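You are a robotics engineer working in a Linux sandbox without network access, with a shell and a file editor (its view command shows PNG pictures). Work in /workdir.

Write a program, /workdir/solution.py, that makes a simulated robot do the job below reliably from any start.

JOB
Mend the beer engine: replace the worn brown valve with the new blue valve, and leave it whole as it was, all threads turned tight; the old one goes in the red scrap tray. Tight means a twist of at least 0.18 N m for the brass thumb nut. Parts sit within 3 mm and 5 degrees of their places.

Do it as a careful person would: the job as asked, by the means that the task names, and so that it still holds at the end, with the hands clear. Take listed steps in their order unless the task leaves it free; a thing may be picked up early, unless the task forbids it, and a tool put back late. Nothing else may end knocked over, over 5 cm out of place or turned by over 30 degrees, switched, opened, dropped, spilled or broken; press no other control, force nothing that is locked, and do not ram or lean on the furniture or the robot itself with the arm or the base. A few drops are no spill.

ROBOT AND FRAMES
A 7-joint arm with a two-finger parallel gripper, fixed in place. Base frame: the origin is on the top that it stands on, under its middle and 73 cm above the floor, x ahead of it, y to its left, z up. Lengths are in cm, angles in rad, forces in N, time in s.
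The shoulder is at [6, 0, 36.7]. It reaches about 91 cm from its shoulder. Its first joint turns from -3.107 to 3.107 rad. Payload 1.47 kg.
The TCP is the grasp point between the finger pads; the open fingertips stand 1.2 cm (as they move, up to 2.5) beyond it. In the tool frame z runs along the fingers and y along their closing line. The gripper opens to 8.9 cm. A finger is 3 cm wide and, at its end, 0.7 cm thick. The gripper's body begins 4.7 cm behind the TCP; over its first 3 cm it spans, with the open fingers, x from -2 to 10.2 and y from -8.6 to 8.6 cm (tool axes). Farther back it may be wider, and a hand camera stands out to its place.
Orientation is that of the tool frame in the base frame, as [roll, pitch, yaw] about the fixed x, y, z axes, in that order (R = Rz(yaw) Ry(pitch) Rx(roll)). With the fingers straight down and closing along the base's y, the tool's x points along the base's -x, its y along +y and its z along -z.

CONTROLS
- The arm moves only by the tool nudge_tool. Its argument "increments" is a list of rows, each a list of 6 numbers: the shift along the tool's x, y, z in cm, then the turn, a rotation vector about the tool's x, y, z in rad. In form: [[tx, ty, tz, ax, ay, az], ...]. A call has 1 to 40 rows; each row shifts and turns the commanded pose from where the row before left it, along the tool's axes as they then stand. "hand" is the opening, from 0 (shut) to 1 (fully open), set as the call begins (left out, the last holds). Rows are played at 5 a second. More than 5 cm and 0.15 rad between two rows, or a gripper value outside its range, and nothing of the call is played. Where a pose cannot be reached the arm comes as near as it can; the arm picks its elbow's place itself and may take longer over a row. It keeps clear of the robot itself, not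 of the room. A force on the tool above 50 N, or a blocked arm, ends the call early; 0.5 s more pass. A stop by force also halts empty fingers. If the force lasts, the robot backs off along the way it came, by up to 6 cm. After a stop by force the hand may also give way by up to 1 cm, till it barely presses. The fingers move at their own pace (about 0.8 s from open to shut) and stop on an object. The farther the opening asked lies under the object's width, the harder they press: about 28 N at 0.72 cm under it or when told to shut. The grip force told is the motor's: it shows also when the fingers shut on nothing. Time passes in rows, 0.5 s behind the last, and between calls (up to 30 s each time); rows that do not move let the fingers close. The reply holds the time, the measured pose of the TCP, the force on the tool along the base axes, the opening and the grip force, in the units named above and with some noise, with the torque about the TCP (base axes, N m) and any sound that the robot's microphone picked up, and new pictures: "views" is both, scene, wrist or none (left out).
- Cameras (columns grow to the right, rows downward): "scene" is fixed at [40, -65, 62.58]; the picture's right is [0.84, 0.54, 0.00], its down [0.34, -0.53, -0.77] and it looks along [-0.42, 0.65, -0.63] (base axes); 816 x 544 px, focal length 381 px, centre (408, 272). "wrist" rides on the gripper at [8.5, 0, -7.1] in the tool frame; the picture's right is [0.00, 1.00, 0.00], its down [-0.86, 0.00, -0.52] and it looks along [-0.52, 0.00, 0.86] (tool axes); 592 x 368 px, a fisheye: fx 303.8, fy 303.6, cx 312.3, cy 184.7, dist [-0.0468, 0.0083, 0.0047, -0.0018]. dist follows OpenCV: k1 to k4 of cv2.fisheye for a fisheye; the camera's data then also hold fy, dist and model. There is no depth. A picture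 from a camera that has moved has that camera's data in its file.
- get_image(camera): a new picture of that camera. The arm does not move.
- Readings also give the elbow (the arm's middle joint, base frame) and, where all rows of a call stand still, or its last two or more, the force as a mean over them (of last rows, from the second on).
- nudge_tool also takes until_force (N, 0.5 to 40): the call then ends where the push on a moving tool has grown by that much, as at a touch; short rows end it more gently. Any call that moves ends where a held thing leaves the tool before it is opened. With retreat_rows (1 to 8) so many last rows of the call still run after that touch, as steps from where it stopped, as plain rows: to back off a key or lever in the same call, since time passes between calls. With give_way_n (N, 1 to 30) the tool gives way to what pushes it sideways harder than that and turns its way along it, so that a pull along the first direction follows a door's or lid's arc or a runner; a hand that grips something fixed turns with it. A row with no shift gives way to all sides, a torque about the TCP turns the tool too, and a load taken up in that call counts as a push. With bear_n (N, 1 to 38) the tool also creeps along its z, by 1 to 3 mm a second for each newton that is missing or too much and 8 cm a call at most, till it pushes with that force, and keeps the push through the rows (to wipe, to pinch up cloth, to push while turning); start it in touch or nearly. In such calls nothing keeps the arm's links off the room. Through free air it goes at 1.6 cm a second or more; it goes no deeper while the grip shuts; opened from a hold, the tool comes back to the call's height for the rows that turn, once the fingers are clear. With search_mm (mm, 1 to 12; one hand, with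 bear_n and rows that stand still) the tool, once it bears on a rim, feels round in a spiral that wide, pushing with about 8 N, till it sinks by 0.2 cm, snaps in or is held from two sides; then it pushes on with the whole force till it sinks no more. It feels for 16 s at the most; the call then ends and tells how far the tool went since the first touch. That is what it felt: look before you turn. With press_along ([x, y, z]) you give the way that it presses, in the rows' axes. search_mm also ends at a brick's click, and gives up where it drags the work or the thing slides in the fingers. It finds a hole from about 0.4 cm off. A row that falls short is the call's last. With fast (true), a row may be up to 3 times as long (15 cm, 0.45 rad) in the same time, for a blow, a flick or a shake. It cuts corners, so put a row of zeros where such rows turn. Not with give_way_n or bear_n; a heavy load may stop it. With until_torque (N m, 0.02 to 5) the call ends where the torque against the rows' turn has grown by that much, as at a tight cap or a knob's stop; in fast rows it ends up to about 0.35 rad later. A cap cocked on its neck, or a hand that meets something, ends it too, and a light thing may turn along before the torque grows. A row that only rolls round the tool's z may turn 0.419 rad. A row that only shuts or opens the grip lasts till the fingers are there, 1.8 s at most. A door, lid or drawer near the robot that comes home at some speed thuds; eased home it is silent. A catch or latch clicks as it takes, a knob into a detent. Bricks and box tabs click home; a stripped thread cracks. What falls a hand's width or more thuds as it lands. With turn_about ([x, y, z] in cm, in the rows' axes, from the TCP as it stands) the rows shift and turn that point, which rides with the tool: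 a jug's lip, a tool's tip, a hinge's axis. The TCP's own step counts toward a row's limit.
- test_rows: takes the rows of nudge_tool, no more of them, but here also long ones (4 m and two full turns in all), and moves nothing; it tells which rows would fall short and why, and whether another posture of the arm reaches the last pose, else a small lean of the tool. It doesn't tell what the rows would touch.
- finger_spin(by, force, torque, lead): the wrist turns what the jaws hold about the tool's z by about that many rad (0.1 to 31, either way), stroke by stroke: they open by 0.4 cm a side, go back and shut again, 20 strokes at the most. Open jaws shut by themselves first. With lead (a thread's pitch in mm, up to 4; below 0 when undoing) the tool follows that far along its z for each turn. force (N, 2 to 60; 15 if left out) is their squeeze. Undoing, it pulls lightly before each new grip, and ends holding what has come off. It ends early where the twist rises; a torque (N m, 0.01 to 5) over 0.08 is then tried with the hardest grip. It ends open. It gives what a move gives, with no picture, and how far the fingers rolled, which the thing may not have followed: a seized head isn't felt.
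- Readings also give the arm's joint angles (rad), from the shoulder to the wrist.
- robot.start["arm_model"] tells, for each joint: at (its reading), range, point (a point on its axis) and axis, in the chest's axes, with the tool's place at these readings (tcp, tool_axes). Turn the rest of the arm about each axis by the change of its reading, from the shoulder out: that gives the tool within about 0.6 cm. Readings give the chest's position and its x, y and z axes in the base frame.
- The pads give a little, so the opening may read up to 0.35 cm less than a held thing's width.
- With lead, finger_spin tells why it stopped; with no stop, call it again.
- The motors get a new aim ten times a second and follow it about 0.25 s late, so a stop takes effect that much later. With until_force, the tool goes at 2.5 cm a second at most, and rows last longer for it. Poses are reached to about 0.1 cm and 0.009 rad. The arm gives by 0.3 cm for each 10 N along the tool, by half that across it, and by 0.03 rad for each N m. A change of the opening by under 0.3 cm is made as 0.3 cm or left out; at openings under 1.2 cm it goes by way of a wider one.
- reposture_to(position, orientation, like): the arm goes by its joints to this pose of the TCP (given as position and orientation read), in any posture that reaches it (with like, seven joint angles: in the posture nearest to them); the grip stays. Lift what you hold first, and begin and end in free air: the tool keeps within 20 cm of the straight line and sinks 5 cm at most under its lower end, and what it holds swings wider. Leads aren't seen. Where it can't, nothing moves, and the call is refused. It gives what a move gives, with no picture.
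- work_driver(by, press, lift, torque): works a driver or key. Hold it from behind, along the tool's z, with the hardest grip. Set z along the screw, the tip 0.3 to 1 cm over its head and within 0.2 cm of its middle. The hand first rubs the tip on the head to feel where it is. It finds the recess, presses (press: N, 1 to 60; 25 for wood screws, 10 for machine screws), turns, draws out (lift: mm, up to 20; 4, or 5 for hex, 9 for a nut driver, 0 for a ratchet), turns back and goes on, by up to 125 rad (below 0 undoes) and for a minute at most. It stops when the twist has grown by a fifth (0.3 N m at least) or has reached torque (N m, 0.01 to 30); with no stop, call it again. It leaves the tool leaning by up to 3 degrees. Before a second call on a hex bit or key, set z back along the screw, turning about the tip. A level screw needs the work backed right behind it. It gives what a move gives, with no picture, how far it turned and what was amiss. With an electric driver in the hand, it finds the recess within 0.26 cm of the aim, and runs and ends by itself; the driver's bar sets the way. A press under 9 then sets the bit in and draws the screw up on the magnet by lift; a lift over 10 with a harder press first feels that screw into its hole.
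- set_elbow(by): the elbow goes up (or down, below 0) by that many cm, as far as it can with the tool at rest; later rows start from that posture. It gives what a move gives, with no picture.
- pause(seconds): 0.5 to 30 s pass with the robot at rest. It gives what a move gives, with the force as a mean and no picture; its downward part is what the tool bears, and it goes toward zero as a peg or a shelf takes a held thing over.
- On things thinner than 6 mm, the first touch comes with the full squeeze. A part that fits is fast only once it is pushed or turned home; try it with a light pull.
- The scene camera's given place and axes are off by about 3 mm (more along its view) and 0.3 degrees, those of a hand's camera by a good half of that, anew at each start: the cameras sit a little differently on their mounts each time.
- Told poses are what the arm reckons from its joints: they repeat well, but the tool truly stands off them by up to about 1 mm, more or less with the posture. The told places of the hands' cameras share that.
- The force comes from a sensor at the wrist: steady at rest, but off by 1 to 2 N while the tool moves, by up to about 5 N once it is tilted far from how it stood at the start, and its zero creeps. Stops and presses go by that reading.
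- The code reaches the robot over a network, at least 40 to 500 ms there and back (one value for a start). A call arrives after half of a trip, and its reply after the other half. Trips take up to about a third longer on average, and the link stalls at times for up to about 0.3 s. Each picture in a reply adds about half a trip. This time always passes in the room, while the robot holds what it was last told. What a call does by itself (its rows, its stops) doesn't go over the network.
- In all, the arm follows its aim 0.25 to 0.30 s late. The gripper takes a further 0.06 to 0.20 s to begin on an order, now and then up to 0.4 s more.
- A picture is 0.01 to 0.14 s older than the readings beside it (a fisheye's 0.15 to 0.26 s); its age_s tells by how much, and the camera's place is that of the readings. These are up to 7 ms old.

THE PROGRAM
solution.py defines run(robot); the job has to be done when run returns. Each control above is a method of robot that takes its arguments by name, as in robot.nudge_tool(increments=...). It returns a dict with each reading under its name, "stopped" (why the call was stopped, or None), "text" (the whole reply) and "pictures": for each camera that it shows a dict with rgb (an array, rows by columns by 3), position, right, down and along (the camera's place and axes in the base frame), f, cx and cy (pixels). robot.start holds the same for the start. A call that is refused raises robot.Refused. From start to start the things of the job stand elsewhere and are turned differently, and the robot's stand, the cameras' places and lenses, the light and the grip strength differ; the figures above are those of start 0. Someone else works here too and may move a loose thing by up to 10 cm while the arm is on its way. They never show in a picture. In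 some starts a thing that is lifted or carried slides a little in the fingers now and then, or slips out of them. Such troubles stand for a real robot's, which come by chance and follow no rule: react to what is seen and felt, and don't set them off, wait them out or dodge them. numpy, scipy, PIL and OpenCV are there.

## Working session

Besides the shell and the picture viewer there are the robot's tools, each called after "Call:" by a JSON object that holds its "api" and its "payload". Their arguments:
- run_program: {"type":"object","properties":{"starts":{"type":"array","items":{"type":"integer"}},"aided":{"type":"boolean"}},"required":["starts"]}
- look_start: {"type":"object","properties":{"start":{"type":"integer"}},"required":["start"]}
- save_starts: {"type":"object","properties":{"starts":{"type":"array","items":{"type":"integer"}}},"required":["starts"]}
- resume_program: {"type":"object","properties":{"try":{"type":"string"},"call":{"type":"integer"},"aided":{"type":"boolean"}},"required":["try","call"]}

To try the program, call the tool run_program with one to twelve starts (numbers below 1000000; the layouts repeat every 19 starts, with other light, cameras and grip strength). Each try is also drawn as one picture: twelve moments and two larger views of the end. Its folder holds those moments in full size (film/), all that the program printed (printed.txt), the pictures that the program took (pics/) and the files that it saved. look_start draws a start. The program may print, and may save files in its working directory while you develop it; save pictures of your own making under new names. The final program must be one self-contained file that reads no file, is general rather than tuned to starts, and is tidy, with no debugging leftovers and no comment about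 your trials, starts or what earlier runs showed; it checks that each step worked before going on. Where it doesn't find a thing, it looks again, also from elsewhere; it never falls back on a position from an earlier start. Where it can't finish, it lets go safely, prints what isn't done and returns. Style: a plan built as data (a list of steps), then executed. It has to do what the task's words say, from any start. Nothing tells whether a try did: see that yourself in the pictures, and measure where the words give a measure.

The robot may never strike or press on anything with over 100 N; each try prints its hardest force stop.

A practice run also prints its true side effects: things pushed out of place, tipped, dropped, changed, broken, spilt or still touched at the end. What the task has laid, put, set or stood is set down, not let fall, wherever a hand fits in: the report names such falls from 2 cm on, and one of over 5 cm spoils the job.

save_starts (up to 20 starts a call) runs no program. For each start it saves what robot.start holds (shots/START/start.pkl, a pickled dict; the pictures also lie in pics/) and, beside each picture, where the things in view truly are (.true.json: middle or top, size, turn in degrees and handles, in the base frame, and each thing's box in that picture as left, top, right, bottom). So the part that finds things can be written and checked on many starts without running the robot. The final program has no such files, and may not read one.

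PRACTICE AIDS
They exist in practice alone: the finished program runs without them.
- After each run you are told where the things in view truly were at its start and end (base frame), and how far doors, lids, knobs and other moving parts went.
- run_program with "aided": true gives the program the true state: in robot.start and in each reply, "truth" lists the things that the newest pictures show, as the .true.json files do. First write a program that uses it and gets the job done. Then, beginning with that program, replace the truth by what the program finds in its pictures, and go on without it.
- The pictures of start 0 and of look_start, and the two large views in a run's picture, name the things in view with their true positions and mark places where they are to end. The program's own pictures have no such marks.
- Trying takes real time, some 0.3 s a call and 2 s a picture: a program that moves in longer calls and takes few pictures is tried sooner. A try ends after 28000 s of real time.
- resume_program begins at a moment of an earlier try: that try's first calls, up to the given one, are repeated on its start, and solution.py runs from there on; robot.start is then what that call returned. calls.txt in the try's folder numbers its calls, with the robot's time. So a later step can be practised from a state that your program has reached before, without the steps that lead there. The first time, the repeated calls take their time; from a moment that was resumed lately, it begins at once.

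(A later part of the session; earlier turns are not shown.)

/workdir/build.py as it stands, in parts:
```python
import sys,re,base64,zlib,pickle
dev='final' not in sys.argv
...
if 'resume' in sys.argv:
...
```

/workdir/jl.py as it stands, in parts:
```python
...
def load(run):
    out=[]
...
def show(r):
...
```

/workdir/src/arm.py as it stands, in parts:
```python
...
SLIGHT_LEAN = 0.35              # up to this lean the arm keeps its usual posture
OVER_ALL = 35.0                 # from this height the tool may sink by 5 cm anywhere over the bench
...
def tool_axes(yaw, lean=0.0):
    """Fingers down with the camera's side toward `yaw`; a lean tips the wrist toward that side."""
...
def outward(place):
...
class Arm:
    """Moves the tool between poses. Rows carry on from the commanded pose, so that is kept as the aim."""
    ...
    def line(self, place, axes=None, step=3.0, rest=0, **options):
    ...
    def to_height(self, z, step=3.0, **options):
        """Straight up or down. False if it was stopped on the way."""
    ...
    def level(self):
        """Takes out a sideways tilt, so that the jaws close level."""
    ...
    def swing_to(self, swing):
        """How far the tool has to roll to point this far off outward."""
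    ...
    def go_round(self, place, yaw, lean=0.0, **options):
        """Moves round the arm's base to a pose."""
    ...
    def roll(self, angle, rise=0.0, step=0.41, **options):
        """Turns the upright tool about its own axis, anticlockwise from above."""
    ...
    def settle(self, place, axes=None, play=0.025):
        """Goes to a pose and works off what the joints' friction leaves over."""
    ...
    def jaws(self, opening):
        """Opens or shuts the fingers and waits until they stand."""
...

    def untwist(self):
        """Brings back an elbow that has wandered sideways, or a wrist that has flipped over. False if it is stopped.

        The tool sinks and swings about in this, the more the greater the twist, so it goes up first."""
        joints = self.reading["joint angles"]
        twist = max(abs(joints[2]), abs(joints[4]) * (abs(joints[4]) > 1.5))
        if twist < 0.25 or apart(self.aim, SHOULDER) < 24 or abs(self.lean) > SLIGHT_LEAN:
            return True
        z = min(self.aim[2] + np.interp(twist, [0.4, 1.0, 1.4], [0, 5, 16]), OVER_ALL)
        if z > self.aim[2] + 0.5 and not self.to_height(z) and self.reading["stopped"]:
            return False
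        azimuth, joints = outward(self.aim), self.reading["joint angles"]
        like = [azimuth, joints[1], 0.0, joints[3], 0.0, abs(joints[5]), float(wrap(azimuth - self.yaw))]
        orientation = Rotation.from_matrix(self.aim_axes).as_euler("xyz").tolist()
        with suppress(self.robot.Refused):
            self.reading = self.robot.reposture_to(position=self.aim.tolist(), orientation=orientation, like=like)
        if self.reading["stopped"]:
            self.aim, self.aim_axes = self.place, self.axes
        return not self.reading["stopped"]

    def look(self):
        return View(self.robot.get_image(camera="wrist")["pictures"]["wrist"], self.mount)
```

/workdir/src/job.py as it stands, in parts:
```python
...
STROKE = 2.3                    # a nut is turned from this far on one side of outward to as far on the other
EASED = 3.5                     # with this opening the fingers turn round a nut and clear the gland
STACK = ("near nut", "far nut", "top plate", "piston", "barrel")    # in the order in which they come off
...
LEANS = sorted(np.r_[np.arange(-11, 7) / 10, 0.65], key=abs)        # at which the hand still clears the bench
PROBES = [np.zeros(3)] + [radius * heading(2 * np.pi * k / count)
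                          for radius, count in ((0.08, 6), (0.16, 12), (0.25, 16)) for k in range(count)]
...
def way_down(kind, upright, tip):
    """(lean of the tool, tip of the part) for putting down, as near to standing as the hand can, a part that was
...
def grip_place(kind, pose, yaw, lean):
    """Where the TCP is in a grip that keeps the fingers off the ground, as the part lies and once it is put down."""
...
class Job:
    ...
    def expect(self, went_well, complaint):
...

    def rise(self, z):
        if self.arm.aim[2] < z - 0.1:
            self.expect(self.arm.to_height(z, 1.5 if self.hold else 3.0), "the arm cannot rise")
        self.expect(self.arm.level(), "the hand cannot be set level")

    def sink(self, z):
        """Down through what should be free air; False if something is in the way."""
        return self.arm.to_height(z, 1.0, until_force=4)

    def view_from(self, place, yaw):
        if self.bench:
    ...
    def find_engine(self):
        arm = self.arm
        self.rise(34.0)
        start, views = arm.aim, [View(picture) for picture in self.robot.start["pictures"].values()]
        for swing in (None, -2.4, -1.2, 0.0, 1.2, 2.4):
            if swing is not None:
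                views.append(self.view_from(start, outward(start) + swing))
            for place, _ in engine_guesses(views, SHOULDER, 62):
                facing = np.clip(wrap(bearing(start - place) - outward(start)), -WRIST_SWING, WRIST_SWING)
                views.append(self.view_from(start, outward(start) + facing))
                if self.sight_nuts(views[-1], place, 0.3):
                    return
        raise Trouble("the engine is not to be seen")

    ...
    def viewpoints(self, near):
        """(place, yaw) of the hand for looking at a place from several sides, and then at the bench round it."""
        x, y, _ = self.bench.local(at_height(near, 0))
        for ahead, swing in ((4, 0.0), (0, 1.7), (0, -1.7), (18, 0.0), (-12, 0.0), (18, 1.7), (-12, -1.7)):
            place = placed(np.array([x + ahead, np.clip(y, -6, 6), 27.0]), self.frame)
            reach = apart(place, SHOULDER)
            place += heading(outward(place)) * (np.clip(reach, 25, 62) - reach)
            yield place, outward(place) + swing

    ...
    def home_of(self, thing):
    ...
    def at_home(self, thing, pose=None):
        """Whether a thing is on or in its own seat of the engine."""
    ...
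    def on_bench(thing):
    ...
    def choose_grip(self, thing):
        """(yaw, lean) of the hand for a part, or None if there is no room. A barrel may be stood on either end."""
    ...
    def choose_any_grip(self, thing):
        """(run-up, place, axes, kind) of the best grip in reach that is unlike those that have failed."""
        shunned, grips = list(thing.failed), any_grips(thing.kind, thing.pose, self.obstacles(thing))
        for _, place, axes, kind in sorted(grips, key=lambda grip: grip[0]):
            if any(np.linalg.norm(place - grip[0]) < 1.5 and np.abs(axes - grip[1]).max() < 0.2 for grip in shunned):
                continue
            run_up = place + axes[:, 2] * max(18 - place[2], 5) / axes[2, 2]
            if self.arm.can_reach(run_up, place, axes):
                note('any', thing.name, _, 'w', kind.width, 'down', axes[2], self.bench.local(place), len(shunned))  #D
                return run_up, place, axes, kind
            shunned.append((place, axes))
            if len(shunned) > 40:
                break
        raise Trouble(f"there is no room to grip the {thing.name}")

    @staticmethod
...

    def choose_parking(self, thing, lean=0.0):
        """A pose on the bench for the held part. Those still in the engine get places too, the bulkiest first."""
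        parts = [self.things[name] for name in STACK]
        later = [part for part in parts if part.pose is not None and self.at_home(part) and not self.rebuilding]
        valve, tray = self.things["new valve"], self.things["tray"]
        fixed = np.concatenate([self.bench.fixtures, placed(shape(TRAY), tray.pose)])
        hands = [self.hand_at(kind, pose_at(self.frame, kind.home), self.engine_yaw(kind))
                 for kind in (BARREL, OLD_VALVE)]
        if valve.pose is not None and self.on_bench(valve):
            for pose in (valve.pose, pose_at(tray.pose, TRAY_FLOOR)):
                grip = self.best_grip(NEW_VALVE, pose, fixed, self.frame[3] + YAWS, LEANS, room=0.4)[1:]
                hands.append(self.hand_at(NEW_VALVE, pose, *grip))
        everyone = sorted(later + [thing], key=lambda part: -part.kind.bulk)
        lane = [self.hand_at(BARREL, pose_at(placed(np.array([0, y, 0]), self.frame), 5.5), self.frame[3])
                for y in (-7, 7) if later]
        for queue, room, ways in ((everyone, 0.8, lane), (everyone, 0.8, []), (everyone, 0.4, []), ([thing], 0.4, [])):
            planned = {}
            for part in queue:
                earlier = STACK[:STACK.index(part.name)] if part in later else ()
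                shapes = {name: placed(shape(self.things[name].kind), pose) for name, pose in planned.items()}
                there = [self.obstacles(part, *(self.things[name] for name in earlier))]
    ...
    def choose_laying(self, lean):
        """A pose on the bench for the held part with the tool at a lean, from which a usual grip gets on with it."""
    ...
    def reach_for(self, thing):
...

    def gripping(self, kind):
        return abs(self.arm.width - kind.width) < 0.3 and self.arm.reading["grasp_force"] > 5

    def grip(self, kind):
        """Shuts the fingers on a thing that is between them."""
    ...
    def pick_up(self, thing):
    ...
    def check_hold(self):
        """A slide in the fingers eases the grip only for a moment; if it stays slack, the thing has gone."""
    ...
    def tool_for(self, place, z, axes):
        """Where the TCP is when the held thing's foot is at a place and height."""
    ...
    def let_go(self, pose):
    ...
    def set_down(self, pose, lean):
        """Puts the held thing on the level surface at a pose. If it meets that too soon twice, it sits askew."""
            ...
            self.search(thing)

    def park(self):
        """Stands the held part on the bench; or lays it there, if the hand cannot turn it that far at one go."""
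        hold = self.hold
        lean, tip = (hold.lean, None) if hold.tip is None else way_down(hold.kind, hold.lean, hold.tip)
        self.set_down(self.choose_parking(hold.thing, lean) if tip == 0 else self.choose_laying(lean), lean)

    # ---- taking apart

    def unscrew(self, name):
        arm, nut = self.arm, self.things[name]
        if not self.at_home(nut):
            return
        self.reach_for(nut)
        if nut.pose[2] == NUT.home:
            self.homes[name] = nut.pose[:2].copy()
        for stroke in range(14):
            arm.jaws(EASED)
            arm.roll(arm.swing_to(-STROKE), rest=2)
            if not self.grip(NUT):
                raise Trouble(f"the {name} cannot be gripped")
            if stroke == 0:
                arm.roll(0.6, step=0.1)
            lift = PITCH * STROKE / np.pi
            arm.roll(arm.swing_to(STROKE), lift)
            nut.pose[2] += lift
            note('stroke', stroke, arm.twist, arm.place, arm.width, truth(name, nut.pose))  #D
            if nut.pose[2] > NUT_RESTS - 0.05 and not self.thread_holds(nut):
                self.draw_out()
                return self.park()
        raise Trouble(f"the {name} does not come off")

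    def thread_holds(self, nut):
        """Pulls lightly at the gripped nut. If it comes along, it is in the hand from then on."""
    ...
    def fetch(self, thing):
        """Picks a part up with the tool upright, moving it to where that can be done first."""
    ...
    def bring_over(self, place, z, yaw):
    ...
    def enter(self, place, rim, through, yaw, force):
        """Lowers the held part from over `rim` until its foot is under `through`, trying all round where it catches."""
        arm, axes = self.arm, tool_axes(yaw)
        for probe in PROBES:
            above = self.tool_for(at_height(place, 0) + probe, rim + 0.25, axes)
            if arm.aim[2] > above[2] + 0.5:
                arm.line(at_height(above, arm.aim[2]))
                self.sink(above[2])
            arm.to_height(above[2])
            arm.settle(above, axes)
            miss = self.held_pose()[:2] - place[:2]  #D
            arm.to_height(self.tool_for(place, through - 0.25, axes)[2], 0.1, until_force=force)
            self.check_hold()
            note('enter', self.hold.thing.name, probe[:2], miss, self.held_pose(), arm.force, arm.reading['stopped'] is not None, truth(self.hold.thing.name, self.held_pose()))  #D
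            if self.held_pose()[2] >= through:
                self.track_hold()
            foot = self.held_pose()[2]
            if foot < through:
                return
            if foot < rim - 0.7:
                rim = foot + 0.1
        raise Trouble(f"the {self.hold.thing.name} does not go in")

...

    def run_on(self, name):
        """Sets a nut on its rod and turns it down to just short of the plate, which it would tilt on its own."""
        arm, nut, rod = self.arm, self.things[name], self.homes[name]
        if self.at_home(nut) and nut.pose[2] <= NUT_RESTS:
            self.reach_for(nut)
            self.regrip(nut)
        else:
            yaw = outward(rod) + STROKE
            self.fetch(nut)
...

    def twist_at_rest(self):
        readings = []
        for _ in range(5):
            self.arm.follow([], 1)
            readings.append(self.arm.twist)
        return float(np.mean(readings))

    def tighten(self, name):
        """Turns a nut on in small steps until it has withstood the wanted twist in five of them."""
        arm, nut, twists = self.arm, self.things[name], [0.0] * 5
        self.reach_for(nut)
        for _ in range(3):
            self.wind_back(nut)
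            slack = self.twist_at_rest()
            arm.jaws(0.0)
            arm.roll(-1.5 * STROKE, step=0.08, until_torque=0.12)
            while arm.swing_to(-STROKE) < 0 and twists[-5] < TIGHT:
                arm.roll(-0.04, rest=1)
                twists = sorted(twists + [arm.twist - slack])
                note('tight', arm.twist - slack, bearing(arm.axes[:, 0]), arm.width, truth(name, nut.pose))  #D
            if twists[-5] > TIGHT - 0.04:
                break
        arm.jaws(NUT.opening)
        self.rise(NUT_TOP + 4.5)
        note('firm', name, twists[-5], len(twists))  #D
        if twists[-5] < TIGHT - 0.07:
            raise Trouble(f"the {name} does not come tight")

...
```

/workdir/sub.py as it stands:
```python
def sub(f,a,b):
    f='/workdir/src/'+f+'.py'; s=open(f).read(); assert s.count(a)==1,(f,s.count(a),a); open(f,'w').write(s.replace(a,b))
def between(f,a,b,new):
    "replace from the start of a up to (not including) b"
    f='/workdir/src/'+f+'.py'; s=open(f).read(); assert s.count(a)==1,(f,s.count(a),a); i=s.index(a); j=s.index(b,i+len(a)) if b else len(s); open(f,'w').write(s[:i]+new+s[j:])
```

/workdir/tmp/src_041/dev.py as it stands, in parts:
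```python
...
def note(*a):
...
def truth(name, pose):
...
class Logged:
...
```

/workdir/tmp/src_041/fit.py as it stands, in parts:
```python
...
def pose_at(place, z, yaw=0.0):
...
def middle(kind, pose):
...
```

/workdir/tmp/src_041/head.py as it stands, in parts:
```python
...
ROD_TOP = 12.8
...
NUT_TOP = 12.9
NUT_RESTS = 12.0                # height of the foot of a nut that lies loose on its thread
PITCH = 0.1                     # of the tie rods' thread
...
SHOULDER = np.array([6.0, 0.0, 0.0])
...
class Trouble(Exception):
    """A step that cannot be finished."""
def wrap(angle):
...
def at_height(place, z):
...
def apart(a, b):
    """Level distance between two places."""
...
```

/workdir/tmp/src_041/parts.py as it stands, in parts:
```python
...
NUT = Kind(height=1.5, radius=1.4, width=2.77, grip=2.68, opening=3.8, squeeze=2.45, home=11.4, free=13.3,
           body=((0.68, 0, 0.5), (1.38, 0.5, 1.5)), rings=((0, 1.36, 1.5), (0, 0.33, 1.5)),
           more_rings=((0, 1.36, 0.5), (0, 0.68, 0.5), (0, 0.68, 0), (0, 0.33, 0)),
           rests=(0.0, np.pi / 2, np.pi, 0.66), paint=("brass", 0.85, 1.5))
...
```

Call:
{"api": "run_program", "payload": {"starts": [76]}}

```text
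start 76: the program ran to its end; ended at 94 s after 49 calls; force stops 6, the hardest at 100 N; side effects: none; picture: runs/051_start76/film.png
truly, at the start (base frame, cm): blue valve middle [4.4, -20.5, 1.2], turned -26.0 degrees; clear barrel middle [5.7, -35.0, 6.2], turned -90.0 degrees; piston middle [5.7, -35.0, 8.7], turned -90.0 degrees; top plate middle [5.7, -35.0, 11.4], turned -90.0 degrees; brass thumb nut middle [5.7, -30.4, 12.1], turned -90.0 degrees; brass thumb nut middle [5.7, -39.6, 12.1], turned -90.0 degrees; scrap tray top [4.9, -52.2, 0.4], turned -2.0 degrees
truly, at the end (base frame, cm): blue valve middle [4.4, -20.5, 1.2], turned -26.0 degrees; clear barrel middle [5.7, -35.0, 6.2], turned -90.0 degrees; piston middle [5.7, -35.0, 8.7], turned -90.0 degrees; top plate middle [5.7, -35.0, 11.4], turned -90.0 degrees; brass thumb nut middle [5.7, -30.4, 12.1], turned -90.0 degrees; brass thumb nut middle [5.7, -39.6, 12.1], turned -90.0 degrees; scrap tray top [4.9, -52.2, 0.4], turned -2.0 degrees
2, 61.2] False stopped in row 3: the force on the tool changed by as much as was asked; the commanded pose now lies on the row's line, as far along as the tool got
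  further [33.13, 2.82, 25.17] lean -0.13 [-0.1, -0.78, 0.27, 2.92, 0.18, 0.84, -0.28] elbow [-10.6, 3.2, 61.2] False stopped in row 2: the force on the tool changed by as much as was asked; the commanded pose now lies on the row's line, as far along as the tool got
  elbow [33.24, 2.81, 25.17] lean -0.13 [-0.23, -0.8, 0.41, 2.92, 0.32, 0.86, -0.39] elbow [-10.7, 6.1, 60.62] False None
  again [33.22, 2.81, 25.17] lean -0.13 [-0.23, -0.8, 0.41, 2.92, 0.32, 0.86, -0.38] elbow [-10.7, 6.1, 60.62] False stopped in row 3: the force on the tool changed by as much as was asked; the commanded pose now lies on the row's line, as far along as the tool got
over -0.28 1 [25.37, 5.63, 18.95] lean -0.00 [0.17, -0.86, 0.16, 3.13, 0.16, 0.87, 0.17] elbow [-12.6, -2.42, 59.82] False None
  above [25.43, 5.74, 16.19] lean -0.02 [0.12, -0.74, 0.29, 3.17, 0.3, 0.7, 0.11] elbow [-10.21, -0.5, 61.7] False stopped in row 2: the force on the tool passed its limit at 50 N (the readings are from after the stop); the commanded pose is now the measured one
  entered [25.45, 5.74, 16.19] lean -0.02 [0.04, -0.76, 0.42, 3.16, 0.43, 0.72, 0.03] elbow [-10.79, 1.38, 61.29] False stopped in row 3: the force on the tool changed by as much as was asked; the commanded pose now lies on the row's line, as far along as the tool got
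  further [25.47, 5.75, 16.17] lean -0.02 [0.04, -0.76, 0.42, 3.16, 0.43, 0.72, 0.03] elbow [-10.79, 1.38, 61.29] False stopped in row 3: the force on the tool changed by as much as was asked; the commanded pose now lies on the row's line, as far along as the tool got
  elbow [25.47, 5.75, 16.18] lean -0.02 [0.04, -0.76, 0.42, 3.16, 0.43, 0.72, 0.03] elbow [-10.79, 1.38, 61.29] False None
  again [25.47, 5.75, 16.18] lean -0.02 [0.04, -0.76, 0.42, 3.16, 0.43, 0.72, 0.03] elbow [-10.79, 1.38, 61.29] False None
over 2.3 1 [25.44, 5.73, 20.89] lean -0.00 [0.37, -0.92, -0.11, 3.09, -0.11, 0.96, -2.22] elbow [-12.5, -7.81, 58.62] False None
  above [25.35, 5.72, 15.7] lean -0.00 [0.49, -0.71, -0.35, 3.16, -0.36, 0.69, -2.08] elbow [-6.6, -8.82, 62.19] False None
  entered [25.36, 5.68, 14.91] lean -0.00 [0.58, -0.67, -0.49, 3.16, -0.5, 0.66, -2.0] elbow [-4.9, -10.1, 62.49] False None
  further [25.36, 5.69, 14.31] lean -0.00 [0.6, -0.64, -0.53, 3.16, -0.55, 0.62, -1.97] elbow [-3.89, -10.01, 62.88] False None
```

```bash
cd /workdir && cut -c1-215 runs/051_start76/printed.txt | head -14
```

```text
flipped [20.0, -36.04, 35.96] lean -0.00 [-1.52, 0.22, 0.39, 1.69, 3.05, -1.24, -2.69] elbow [8.49, -11.1, 64.2] False None
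leaned [20.0, -36.01, 31.02] lean 0.54 [-1.57, 0.74, 0.5, 1.3, 3.04, -1.66, -2.66] elbow [8.6, -23.2, 55.11] True None
False
rise [19.98, -35.99, 31.36] lean 0.54 [-1.57, 0.74, 0.5, 1.3, 3.05, -1.66, -2.66] elbow [8.61, -23.2, 55.19] True None
True
unlean [19.98, -35.86, 44.97] lean 0.00 [-1.84, 0.28, 0.85, 1.43, 2.92, -1.52, -2.57] elbow [6.71, -12.22, 63.9] False None
True
untwisted [20.0, -36.0, 45.01] lean 0.00 [-1.21, -0.31, 0.01, 2.0, 0.0, 1.45, 0.36] elbow [4.7, 3.7, 66.19] False None
over 0.0 1 [25.41, 5.73, 18.95] lean 0.00 [0.21, -0.85, 0.1, 3.13, 0.11, 0.86, -0.08] elbow [-12.2, -3.4, 59.99] False None
  above [25.46, 5.68, 16.04] lean -0.02 [0.11, -0.74, 0.3, 3.18, 0.33, 0.69, -0.2] elbow [-10.31, -0.21, 61.58] False stopped in row 2: the force on the tool passed its limit at 100 N (the readings are from after th
  entered [25.44, 5.68, 16.0] lean -0.02 [0.11, -0.74, 0.3, 3.18, 0.33, 0.69, -0.2] elbow [-10.19, -0.19, 61.71] False stopped in row 2: the force on the tool changed by as much as was asked; the commanded pose now 
  further [25.44, 5.68, 16.0] lean -0.02 [0.11, -0.74, 0.3, 3.18, 0.33, 0.69, -0.2] elbow [-10.19, -0.19, 61.71] False None
  elbow [25.44, 5.68, 16.0] lean -0.02 [0.11, -0.74, 0.3, 3.18, 0.33, 0.69, -0.2] elbow [-10.19, -0.19, 61.71] False None
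  again [25.44, 5.68, 16.0] lean -0.02 [0.11, -0.74, 0.3, 3.18, 0.33, 0.69, -0.2] elbow [-10.19, -0.19, 61.71] False None
```

View /workdir/runs/051_start76/film.png

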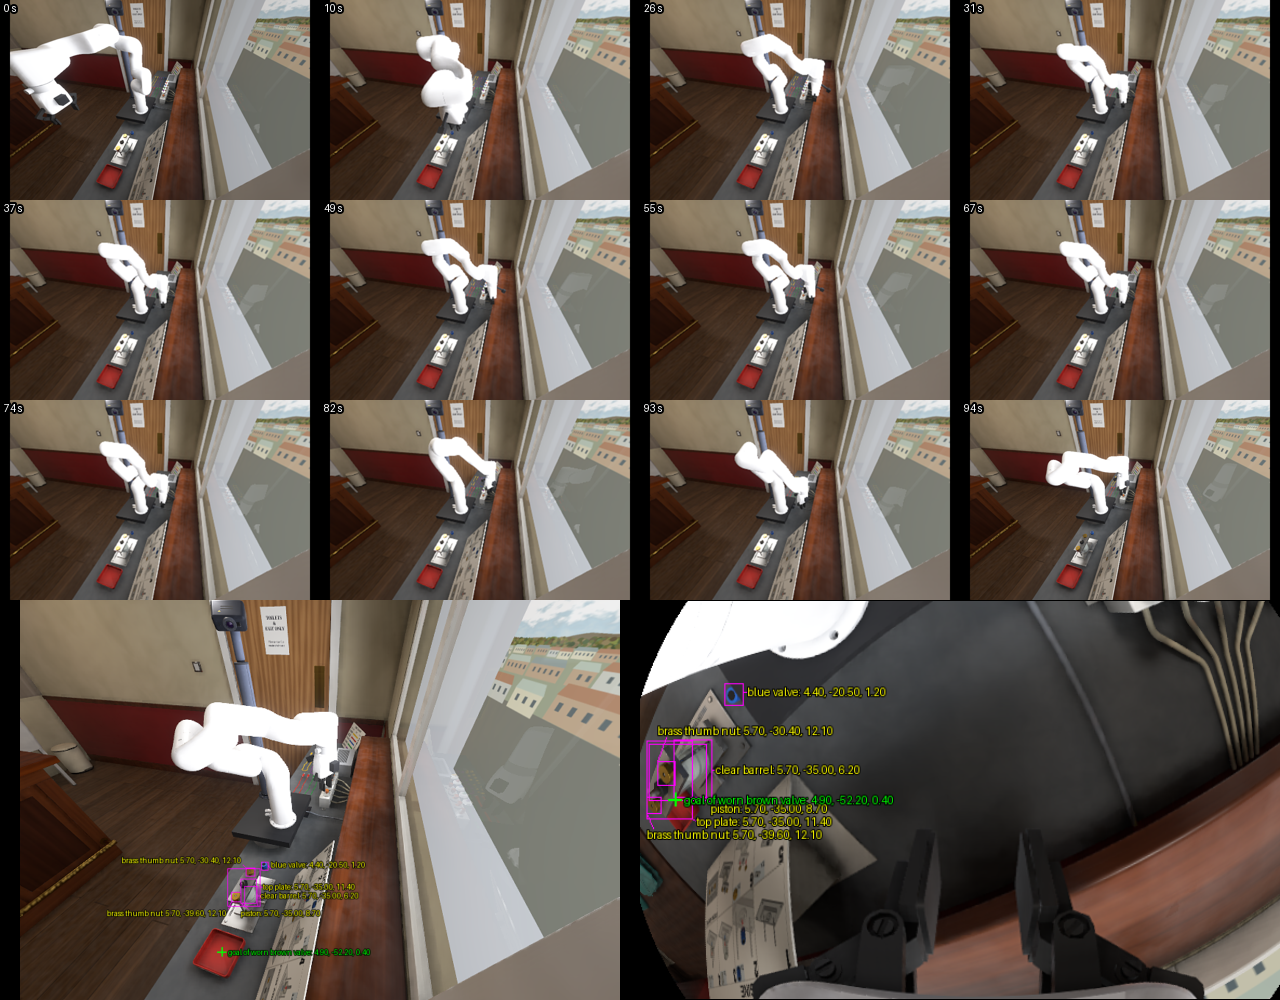

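```bash
cd /workdir && cat > exp/x301.py <<'E'
def run(robot):
    robot = Logged(robot); arm = Arm(robot)
    def show(tag): print(tag, np.round(arm.place, 2).tolist(), np.round(arm.reading['joint angles'], 2).tolist(), 'reach' in arm.reading['text'], arm.reading['stopped'])
    arm.jaws(4.2); arm.to_height(34)
    p = np.array([25.4, 5.7, 0]); yaw = 0.0
    arm.go_round(np.array([36, 5.7, 34.]), 0.0)
    for side, twist in ((1, 0), (-1, 0), (0, 0), (1, 1), (-1, -1)):
        arm.go_round(np.array([36, 5.7, 30.]), 0.0); arm.untwist()
        arm.go_round(np.array([32, 5.7 + 4 * side, 22]), yaw + twist)
        arm.go_round(at_height(p, 19), yaw); show('over %s %s' % (side, twist))
        arm.to_height(15.7, 1.0, until_force=4); arm.settle(at_height(p, 15.7), tool_axes(yaw)); show('  above')
        arm.to_height(14.88, 0.1, until_force=4); show('  entered')
        arm.to_height(14.3, 0.1, until_force=4); show('  further')
        if arm.place[2] > 14.45:
            arm.reading = robot.set_elbow(by=-1); show('  elbow')
            arm.aim = at_height(p, arm.place[2]); arm.to_height(14.3, 0.1, until_force=4); show('  again')
        arm.to_height(30)
E
python3 build.py tail exp/x301.py
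```

```text
2062 lines
```

Call:
{"api": "run_program", "payload": {"starts": [62], "aided": true}}

```text
start 62: the program ran to its end; ended at 130 s after 76 calls; force stops 0; side effects: none; picture: runs/052_start62/film.png
truly, at the start (base frame, cm): blue valve middle [50.7, -2.3, 1.2], turned -97.0 degrees; clear barrel middle [30.0, 5.7, 6.2], turned 0.0 degrees; piston middle [30.0, 5.7, 8.7], turned 0.0 degrees; top plate middle [30.0, 5.7, 11.4], turned 0.0 degrees; brass thumb nut middle [25.4, 5.7, 12.1], turned 0.0 degrees; brass thumb nut middle [34.6, 5.7, 12.1], turned 0.0 degrees; scrap tray top [55.3, 9.7, 0.4], turned -17.0 degrees; leaflet middle [35.2, 27.9, 13.3], turned 1.0 degrees
truly, at the end (base frame, cm): blue valve middle [50.7, -2.3, 1.2], turned -97.0 degrees; clear barrel middle [30.0, 5.7, 6.2], turned 0.0 degrees; piston middle [30.0, 5.7, 8.7], turned 0.0 degrees; top plate middle [30.0, 5.7, 11.4], turned 0.0 degrees; brass thumb nut middle [25.4, 5.7, 12.1], turned 0.0 degrees; brass thumb nut middle [34.6, 5.7, 12.1], turned 0.0 degrees; scrap tray top [55.3, 9.7, 0.4], turned -17.0 degrees; leaflet middle [35.2, 27.9, 13.3], turned 1.0 degrees; red scrap tray middle [55.3, 9.7, 1.4], turned -17.0 degrees
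over 1 0 [25.42, 5.73, 18.97] [0.24, -0.85, 0.07, 3.13, 0.07, 0.86, 0.24] False None
  above [25.39, 5.7, 15.67] [0.07, -0.71, 0.36, 3.16, 0.37, 0.69, 0.06] False None
  entered [25.41, 5.68, 15.39] [0.05, -0.69, 0.39, 3.16, 0.4, 0.67, 0.04] False None
  further [25.4, 5.68, 15.39] [0.05, -0.69, 0.39, 3.16, 0.4, 0.67, 0.04] False None
  elbow [25.4, 5.68, 15.39] [0.05, -0.69, 0.39, 3.16, 0.4, 0.67, 0.04] False None
  again [25.4, 5.68, 15.39] [0.05, -0.69, 0.39, 3.16, 0.4, 0.67, 0.04] False None
over -1 0 [25.38, 5.63, 18.98] [0.25, -0.85, 0.06, 3.13, 0.06, 0.86, 0.25] False None
  above [25.36, 5.63, 15.66] [0.07, -0.71, 0.36, 3.16, 0.38, 0.69, 0.05] False None
  entered [25.36, 5.63, 15.28] [0.04, -0.69, 0.4, 3.16, 0.42, 0.67, 0.03] False None
  further [25.36, 5.63, 15.28] [0.04, -0.69, 0.4, 3.16, 0.42, 0.67, 0.03] False None
  elbow [25.36, 5.63, 15.28] [0.04, -0.69, 0.4, 3.16, 0.42, 0.67, 0.03] False None
  again [25.36, 5.63, 15.28] [0.04, -0.69, 0.4, 3.16, 0.42, 0.67, 0.03] False None
over 0 0 [25.39, 5.69, 18.97] [0.24, -0.85, 0.06, 3.13, 0.06, 0.86, 0.25] False None
  above [25.41, 5.7, 15.67] [0.08, -0.7, 0.34, 3.16, 0.35, 0.68, 0.07] False None
  entered [25.37, 5.7, 15.16] [0.04, -0.68, 0.42, 3.16, 0.43, 0.66, 0.02] False None
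  further [25.37, 5.7, 15.16] [0.04, -0.68, 0.42, 3.16, 0.43, 0.66, 0.02] False None
  elbow [25.37, 5.7, 15.16] [0.04, -0.68, 0.42, 3.16, 0.43, 0.66, 0.02] False None
  again [25.37, 5.7, 15.16] [0.04, -0.68, 0.42, 3.16, 0.43, 0.66, 0.02] False None
over 1 1 [25.32, 5.69, 18.93] [0.22, -0.85, 0.1, 3.13, 0.1, 0.86, 0.23] False None
  above [25.42, 5.71, 15.78] [0.09, -0.71, 0.33, 3.16, 0.34, 0.69, 0.09] False None
  entered [25.41, 5.71, 14.95] [0.06, -0.66, 0.38, 3.16, 0.39, 0.64, 0.05] False None
  further [25.38, 5.68, 14.81] [0.04, -0.65, 0.41, 3.16, 0.42, 0.64, 0.03] False None
  elbow [25.38, 5.68, 14.81] [0.04, -0.65, 0.41, 3.16, 0.42, 0.64, 0.03] False None
  again [25.38, 5.68, 14.81] [0.04, -0.65, 0.41, 3.16, 0.42, 0.64, 0.03] False None
over -1 -1 [25.36, 5.73, 18.97] [0.26, -0.85, 0.04, 3.13, 0.04, 0.86, 0.27] False None
  above [25.48, 5.67, 15.77] [0.06, -0.7, 0.36, 3.15, 0.37, 0.7, 0.04] False None
  entered [25.46, 5.7, 14.9] [0.06, -0.65, 0.37, 3.16, 0.38, 0.64, 0.04] False None
  further [25.45, 5.69, 14.42] [0.05, -0.62, 0.39, 3.16, 0.41, 0.61, 0.03] False None
```

```bash
cd /workdir && python3 - <<'E'
from jl import load
import numpy as np,glob,re,collections
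rows=collections.defaultdict(list)
for p in sorted(glob.glob('runs/0[2-4]*/log.txt')):
    run=p.split('/')[1]; s=int(run.split('start')[1])
    ls=[l for l in open(p) if 'enter near nut' in l]
    if not ls or int(run[:3])<27: continue
    n=int(ls[-1].split()[0]); L={r['n']:r for r in load(run)}
    r=L.get(n)
    if not r or 'position' not in r: continue
    x,y,z=r['position']
    rows[s%19].append((round(np.hypot(x-6,y),1),round(np.arctan2(y,x-6),2),round(r['joint angles'][2],2),round(r['joint angles'][3],2)))
for k in sorted(rows): print(k,rows[k][0][:2],[x[2:] for x in rows[k]] if rows[k][0][0]<26 else '')
E
```

```text
0 (np.float64(30.5), np.float64(-1.58)) 
1 (np.float64(28.1), np.float64(1.15)) 
2 (np.float64(26.1), np.float64(-0.73)) 
3 (np.float64(35.4), np.float64(-1.03)) 
4 (np.float64(25.1), np.float64(0.23)) [(-0.71, 2.99), (-0.51, 3.0), (1.76, 2.9), (-0.84, 2.98), (-0.74, 2.99)]
5 (np.float64(20.3), np.float64(0.29)) [(-0.74, 3.13), (0.41, 3.17)]
6 (np.float64(26.1), np.float64(-0.73)) 
7 (np.float64(25.1), np.float64(0.23)) [(0.48, 3.0), (0.76, 2.99), (0.73, 2.99)]
8 (np.float64(26.7), np.float64(0.97)) 
9 (np.float64(28.0), np.float64(1.15)) 
10 (np.float64(32.9), np.float64(-0.13)) 
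11 (np.float64(21.7), np.float64(1.02)) [(-0.97, 3.07), (-0.43, 3.12), (-0.4, 3.12)]
12 (np.float64(35.5), np.float64(-1.03)) 
13 (np.float64(28.0), np.float64(1.15)) 
14 (np.float64(26.3), np.float64(-0.73)) 
15 (np.float64(30.5), np.float64(-1.58)) 
16 (np.float64(27.9), np.float64(1.15)) 
17 (np.float64(28.0), np.float64(1.15)) 
18 (np.float64(21.4), np.float64(-0.95)) [(0.48, 3.12), (-1.03, 3.06), (-0.74, 3.1)]
```

```bash
cd /workdir && rm -rf tmp/src_048 && cp -r src tmp/src_048 && cat > e6.py <<'E'
from sub import *
between('arm','    def untwist(self):','    def look(self):','''    def reposture(self, z, like):
        """Goes up to a height, and there into the posture nearest to some joint angles. False if it is stopped."""
        if z > self.aim[2] + 0.5 and not self.to_height(z) and self.reading["stopped"]:
            return False
        orientation = Rotation.from_matrix(self.aim_axes).as_euler("xyz").tolist()
        with suppress(self.robot.Refused):
            self.reading = self.robot.reposture_to(position=self.aim.tolist(), orientation=orientation,
                                                   like=[float(angle) for angle in like])
        if self.reading["stopped"]:
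            self.aim, self.aim_axes = self.place, self.axes
        return not self.reading["stopped"]

    def untwist(self):
        """Brings back an elbow that has wandered sideways, or a wrist that has flipped over. False if it is stopped.

        The tool sinks and swings about in this, the more the greater the twist, so it goes up first."""
        joints, azimuth = self.reading["joint angles"], outward(self.aim)
        twist = max(abs(joints[2]), abs(joints[4]) * (abs(joints[4]) > 1.5))
        if twist < 0.25 or apart(self.aim, SHOULDER) < 24 or abs(self.lean) > SLIGHT_LEAN:
            return True
        z = min(self.aim[2] + np.interp(twist, [0.4, 1.0, 1.4], [0, 5, 16]), OVER_ALL)
        return self.reposture(z, [azimuth, joints[1], 0.0, joints[3], 0.0, abs(joints[5]), wrap(azimuth - self.yaw)])

    def swap_elbow(self):
        """Swings the elbow over to the other side, for when the robot's own mast is in its way on this one."""
        azimuth = outward(self.aim)
        straight = np.array([azimuth, 0, 0, 0, 0, 0, wrap(azimuth - self.yaw)])
        mirrored = 2 * straight + np.multiply(self.reading["joint angles"], [-1, 1, -1, 1, -1, 1, -1])
        return self.reposture(self.aim[2] + 10, mirrored)

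''')
between('job','    def rise(self, z):','    def sink(self, z):','''    def rise(self, z):
        """Straight up. If the wrist comes to the end of its bend, an empty hand gives up its lean on the way."""
        arm = self.arm
        risen = arm.aim[2] > z - 0.1 or arm.to_height(z, 1.5 if self.hold else 3.0)
        if not (risen or self.hold or arm.reading["stopped"]):
            risen = arm.line(at_height(arm.aim, z), tool_axes(arm.yaw), 1.5)
        self.expect(risen, "the arm cannot rise")
        self.expect(arm.level(), "the hand cannot be set level")

''')
sub('job','''        for ahead, swing in ((4, 0.0), (0, 1.7), (0, -1.7), (18, 0.0), (-12, 0.0), (18, 1.7), (-12, -1.7)):
''','''        for ahead, swing in LOOKOUTS:
''')
sub('job','''PROBES = [np.zeros(3)]''','''LOOKOUTS = ((4, 0.0), (0, 1.7), (0, -1.7), (-12, -1.7), (-12, 0.0), (-12, 1.7), (12, 2.4), (20, 1.7), (20, 0.0),
            (20, -1.7), (12, -2.4))     # for a search: (how far on along the bench, the tool's swing off outward)
PROBES = [np.zeros(3)]''')
# making room
sub('job','''            if len(shunned) > 40:
                break
        raise Trouble(f"there is no room to grip the {thing.name}")
''','''            if len(shunned) > 40:
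                break
        return None
''')
sub('job','''"""(run-up, place, axes, kind) of the best grip in reach that is unlike those that have failed."""''',
 '''"""(run-up, place, axes, kind) of the best grip in reach that is unlike those that have failed, or None."""''')
sub('job','''    def choose_parking(self, thing, lean=0.0):
''','''    def choose_parking(self, thing, lean, off=None):
''')
sub('job','''        everyone = sorted(later''','''        if off is not None:
            hands.append((at_height(off, 0), tool_axes(0.0), [(-8.0, 8.0, 8.0, 0.0)]))
        everyone = sorted(later''')
sub('job','''        arm = self.arm
        run_up, place, axes, kind = self.choose_any_grip(thing)
''','''        arm, grip = self.arm, self.choose_any_grip(thing)
        if grip is None:
            return self.make_room(thing)
        run_up, place, axes, kind = grip
''')
sub('job','''    def gripping(self, kind):''','''    def make_room(self, thing):
        """Moves the nearest parked part away from one that the fingers cannot get at."""
        centre = middle(thing.kind, thing.pose)
        parked = [part for part in map(self.things.get, STACK) if part.pose is not None and self.on_bench(part)]
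        for part in sorted(parked, key=lambda each: apart(each.pose, centre) - each.kind.bulk):
            if part is not thing and apart(part.pose, centre) - part.kind.bulk < 8 and self.choose_grip(part):
                note('room', thing.name, 'by moving', part.name)  #D
                self.pick_up(part)
                return self.park(off=centre)
        raise Trouble(f"there is no room to grip the {thing.name}")

    def gripping(self, kind):''')
between('job','    def park(self):','    # ---- taking apart','''    def park(self, off=None):
        """Stands the held part on the bench, well off any place given; or lays it there, if it won't turn that far."""
        hold = self.hold
        lean, tip = (hold.lean, None) if hold.tip is None else way_down(hold.kind, hold.lean, hold.tip)
        self.set_down(self.choose_parking(hold.thing, lean, off) if tip == 0 else self.choose_laying(lean), lean)

''')
sub('job','''            arm.to_height(self.tool_for(place, through - 0.25, axes)[2], 0.1, until_force=force)
            self.check_hold()
''','''            arm.to_height(self.tool_for(place, through - 0.25, axes)[2], 0.1, until_force=force)
            touched = arm.reading["stopped"]
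            self.check_hold()
''')
sub('job','''            if foot < rim - 0.7:
                rim = foot + 0.1
''','''            if not touched:
                note('swap', arm.reading['joint angles'])  #D
                self.expect(arm.swap_elbow(), "the hand meets something on its way")
            elif foot < rim - 0.7:
                rim = foot + 0.1
''')
between('job','    def run_on(self, name):','    def twist_at_rest(self):','''    def put_on(self, nut):
        """Slips a nut over its rod and lets go just above the thread, which pulls it true with a jerk."""
        rod = self.home_of(nut)
        self.fetch(nut)
        self.bring_over(rod, ROD_TOP, self.frame[3])
        self.enter(rod, ROD_TOP, NUT_RESTS + 0.5, self.frame[3], 4)
        self.let_go(pose_at(rod, NUT_RESTS))

    def run_on(self, name):
        """Turns a nut down its rod to just short of the plate, which it would tilt on its own."""
        arm, nut, proven = self.arm, self.things[name], False
        if not self.at_home(nut) or nut.pose[2] > NUT_RESTS:
            self.put_on(nut)
        self.reach_for(nut)
        for stroke in range(24):
            self.regrip(nut)
            angle = arm.swing_to(-STROKE)
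            arm.roll(angle, angle * PITCH / (2 * np.pi), 0.3, until_torque=0.12)
            nut.pose[2] += (angle - arm.swing_to(-STROKE)) * PITCH / (2 * np.pi)
            note('on', stroke, angle - arm.swing_to(-STROKE), arm.force, arm.twist, arm.place, truth(name, nut.pose))  #D
            if arm.reading["stopped"] or nut.pose[2] < NUT.home + 0.05:
                break
            if stroke == 2 and not self.thread_holds(nut):
                raise Trouble(f"the {name} does not take the thread")
        arm.jaws(NUT.opening)
        nut.pose[2] = NUT.home
        self.rise(NUT_TOP + 4.5)

    def wind_back(self, nut):
        """Opens the fingers round a nut and turns them to where a stroke begins."""
        arm, nut.pose[:2] = self.arm, self.home_of(nut)
        arm.jaws(EASED)
        arm.roll(arm.swing_to(STROKE))
        arm.settle(grip_place(NUT, nut.pose, 0.0, 0.0), play=0.06)

    def regrip(self, nut):
        self.wind_back(nut)
        if not self.grip(NUT):
            raise Trouble(f"the {nut.name} cannot be gripped")

''')
sub('job','arm, nut, proven = self.arm, self.things[name], False','arm, nut = self.arm, self.things[name]')
sub('job','''        arm, nut.pose[:2] = self.arm, self.home_of(nut)
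''','''        arm = self.arm
        nut.pose[:2] = self.home_of(nut)
''')
E
python3 e6.py && grep -n "choose_parking\|homes" src/*.py | cut -c1-150; python3 build.py
```

```text
src/job.py:119:        self.views, self.things, self.homes = [], {}, {}
src/job.py:233:        self.homes = {"near nut": near, "far nut": far}
src/job.py:247:            arm.mount, nuts = calibrate(close, self.views, list(self.homes.values()))
src/job.py:253:        self.things = {name: Thing(name, kind, pose_at(self.homes.get(name, self.frame), kind.home, self.frame[3]))
src/job.py:299:        seats = [at_height(home, z) for home in (self.homes.values() if kind is NUT else [self.frame])
src/job.py:363:        return self.homes.get(thing.name, self.frame)
src/job.py:444:    def choose_parking(self, thing, lean, off=None):
src/job.py:743:        self.set_down(self.choose_parking(hold.thing, lean, off) if tip == 0 else self.choose_laying(lean), lean)
src/job.py:753:            self.homes[name] = nut.pose[:2].copy()
2077 lines
```

```bash
cd /workdir && cat > e7.py <<'E'
from sub import *
sub('job','''        arm = self.arm
        nut.pose[:2] = self.home_of(nut)
''','''        arm = self.arm
''')
sub('job','''            self.put_on(nut)
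        self.reach_for(nut)
''','''            self.put_on(nut)
        self.straddle(nut)
''')
sub('job','''[0.0] * 5
        self.reach_for(nut)
''','''[0.0] * 5
        self.straddle(nut)
''')
sub('job','''    def wind_back(self, nut):''','''    def straddle(self, nut):
        """Brings the open fingers round a nut that should be on its rod, which is then the axis to turn about."""
        self.reach_for(nut)
        if not self.at_home(nut):
            raise Trouble(f"the {nut.name} is not on its rod")
        nut.pose[:2] = self.home_of(nut)

    def wind_back(self, nut):''')
E
python3 e7.py && python3 build.py && sed -n '/    def put_on/,/    def withdraw/p' src/job.py
```

```text
2083 lines
    def put_on(self, nut):
        """Slips a nut over its rod and lets go just above the thread, which pulls it true with a jerk."""
        rod = self.home_of(nut)
        self.fetch(nut)
        self.bring_over(rod, ROD_TOP, self.frame[3])
        self.enter(rod, ROD_TOP, NUT_RESTS + 0.5, self.frame[3], 4)
        self.let_go(pose_at(rod, NUT_RESTS))

    def run_on(self, name):
        """Turns a nut down its rod to just short of the plate, which it would tilt on its own."""
        arm, nut = self.arm, self.things[name]
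        if not self.at_home(nut) or nut.pose[2] > NUT_RESTS:
            self.put_on(nut)
        self.straddle(nut)
        for stroke in range(24):
            self.regrip(nut)
            angle = arm.swing_to(-STROKE)
            arm.roll(angle, angle * PITCH / (2 * np.pi), 0.3, until_torque=0.12)
            nut.pose[2] += (angle - arm.swing_to(-STROKE)) * PITCH / (2 * np.pi)
            note('on', stroke, angle - arm.swing_to(-STROKE), arm.force, arm.twist, arm.place, truth(name, nut.pose))  #D
            if arm.reading["stopped"] or nut.pose[2] < NUT.home + 0.05:
                break
            if stroke == 2 and not self.thread_holds(nut):
                raise Trouble(f"the {name} does not take the thread")
        arm.jaws(NUT.opening)
        nut.pose[2] = NUT.home
        self.rise(NUT_TOP + 4.5)

    def straddle(self, nut):
        """Brings the open fingers round a nut that should be on its rod, which is then the axis to turn about."""
        self.reach_for(nut)
        if not self.at_home(nut):
            raise Trouble(f"the {nut.name} is not on its rod")
        nut.pose[:2] = self.home_of(nut)

    def wind_back(self, nut):
        """Opens the fingers round a nut and turns them to where a stroke begins."""
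        arm = self.arm
        arm.jaws(EASED)
        arm.roll(arm.swing_to(STROKE))
        arm.settle(grip_place(NUT, nut.pose, 0.0, 0.0), play=0.06)

    def regrip(self, nut):
        self.wind_back(nut)
        if not self.grip(NUT):
            raise Trouble(f"the {nut.name} cannot be gripped")

    def twist_at_rest(self):
        readings = []
        for _ in range(5):
            self.arm.follow([], 1)
            readings.append(self.arm.twist)
        return float(np.mean(readings))

    def tighten(self, name):
        """Turns a nut on in small steps until it has withstood the wanted twist in five of them."""
        arm, nut, twists = self.arm, self.things[name], [0.0] * 5
        self.straddle(nut)
        for _ in range(3):
            self.wind_back(nut)
            slack = self.twist_at_rest()
            arm.jaws(0.0)
            arm.roll(-1.5 * STROKE, step=0.08, until_torque=0.12)
            while arm.swing_to(-STROKE) < 0 and twists[-5] < TIGHT:
                arm.roll(-0.04, rest=1)
                twists = sorted(twists + [arm.twist - slack])
                note('tight', arm.twist - slack, bearing(arm.axes[:, 0]), arm.width, truth(name, nut.pose))  #D
            if twists[-5] > TIGHT - 0.04:
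                break
        arm.jaws(NUT.opening)
        self.rise(NUT_TOP + 4.5)
        note('firm', name, twists[-5], len(twists))  #D
        if twists[-5] < TIGHT - 0.07:
            raise Trouble(f"the {name} does not come tight")

    def withdraw(self):
```

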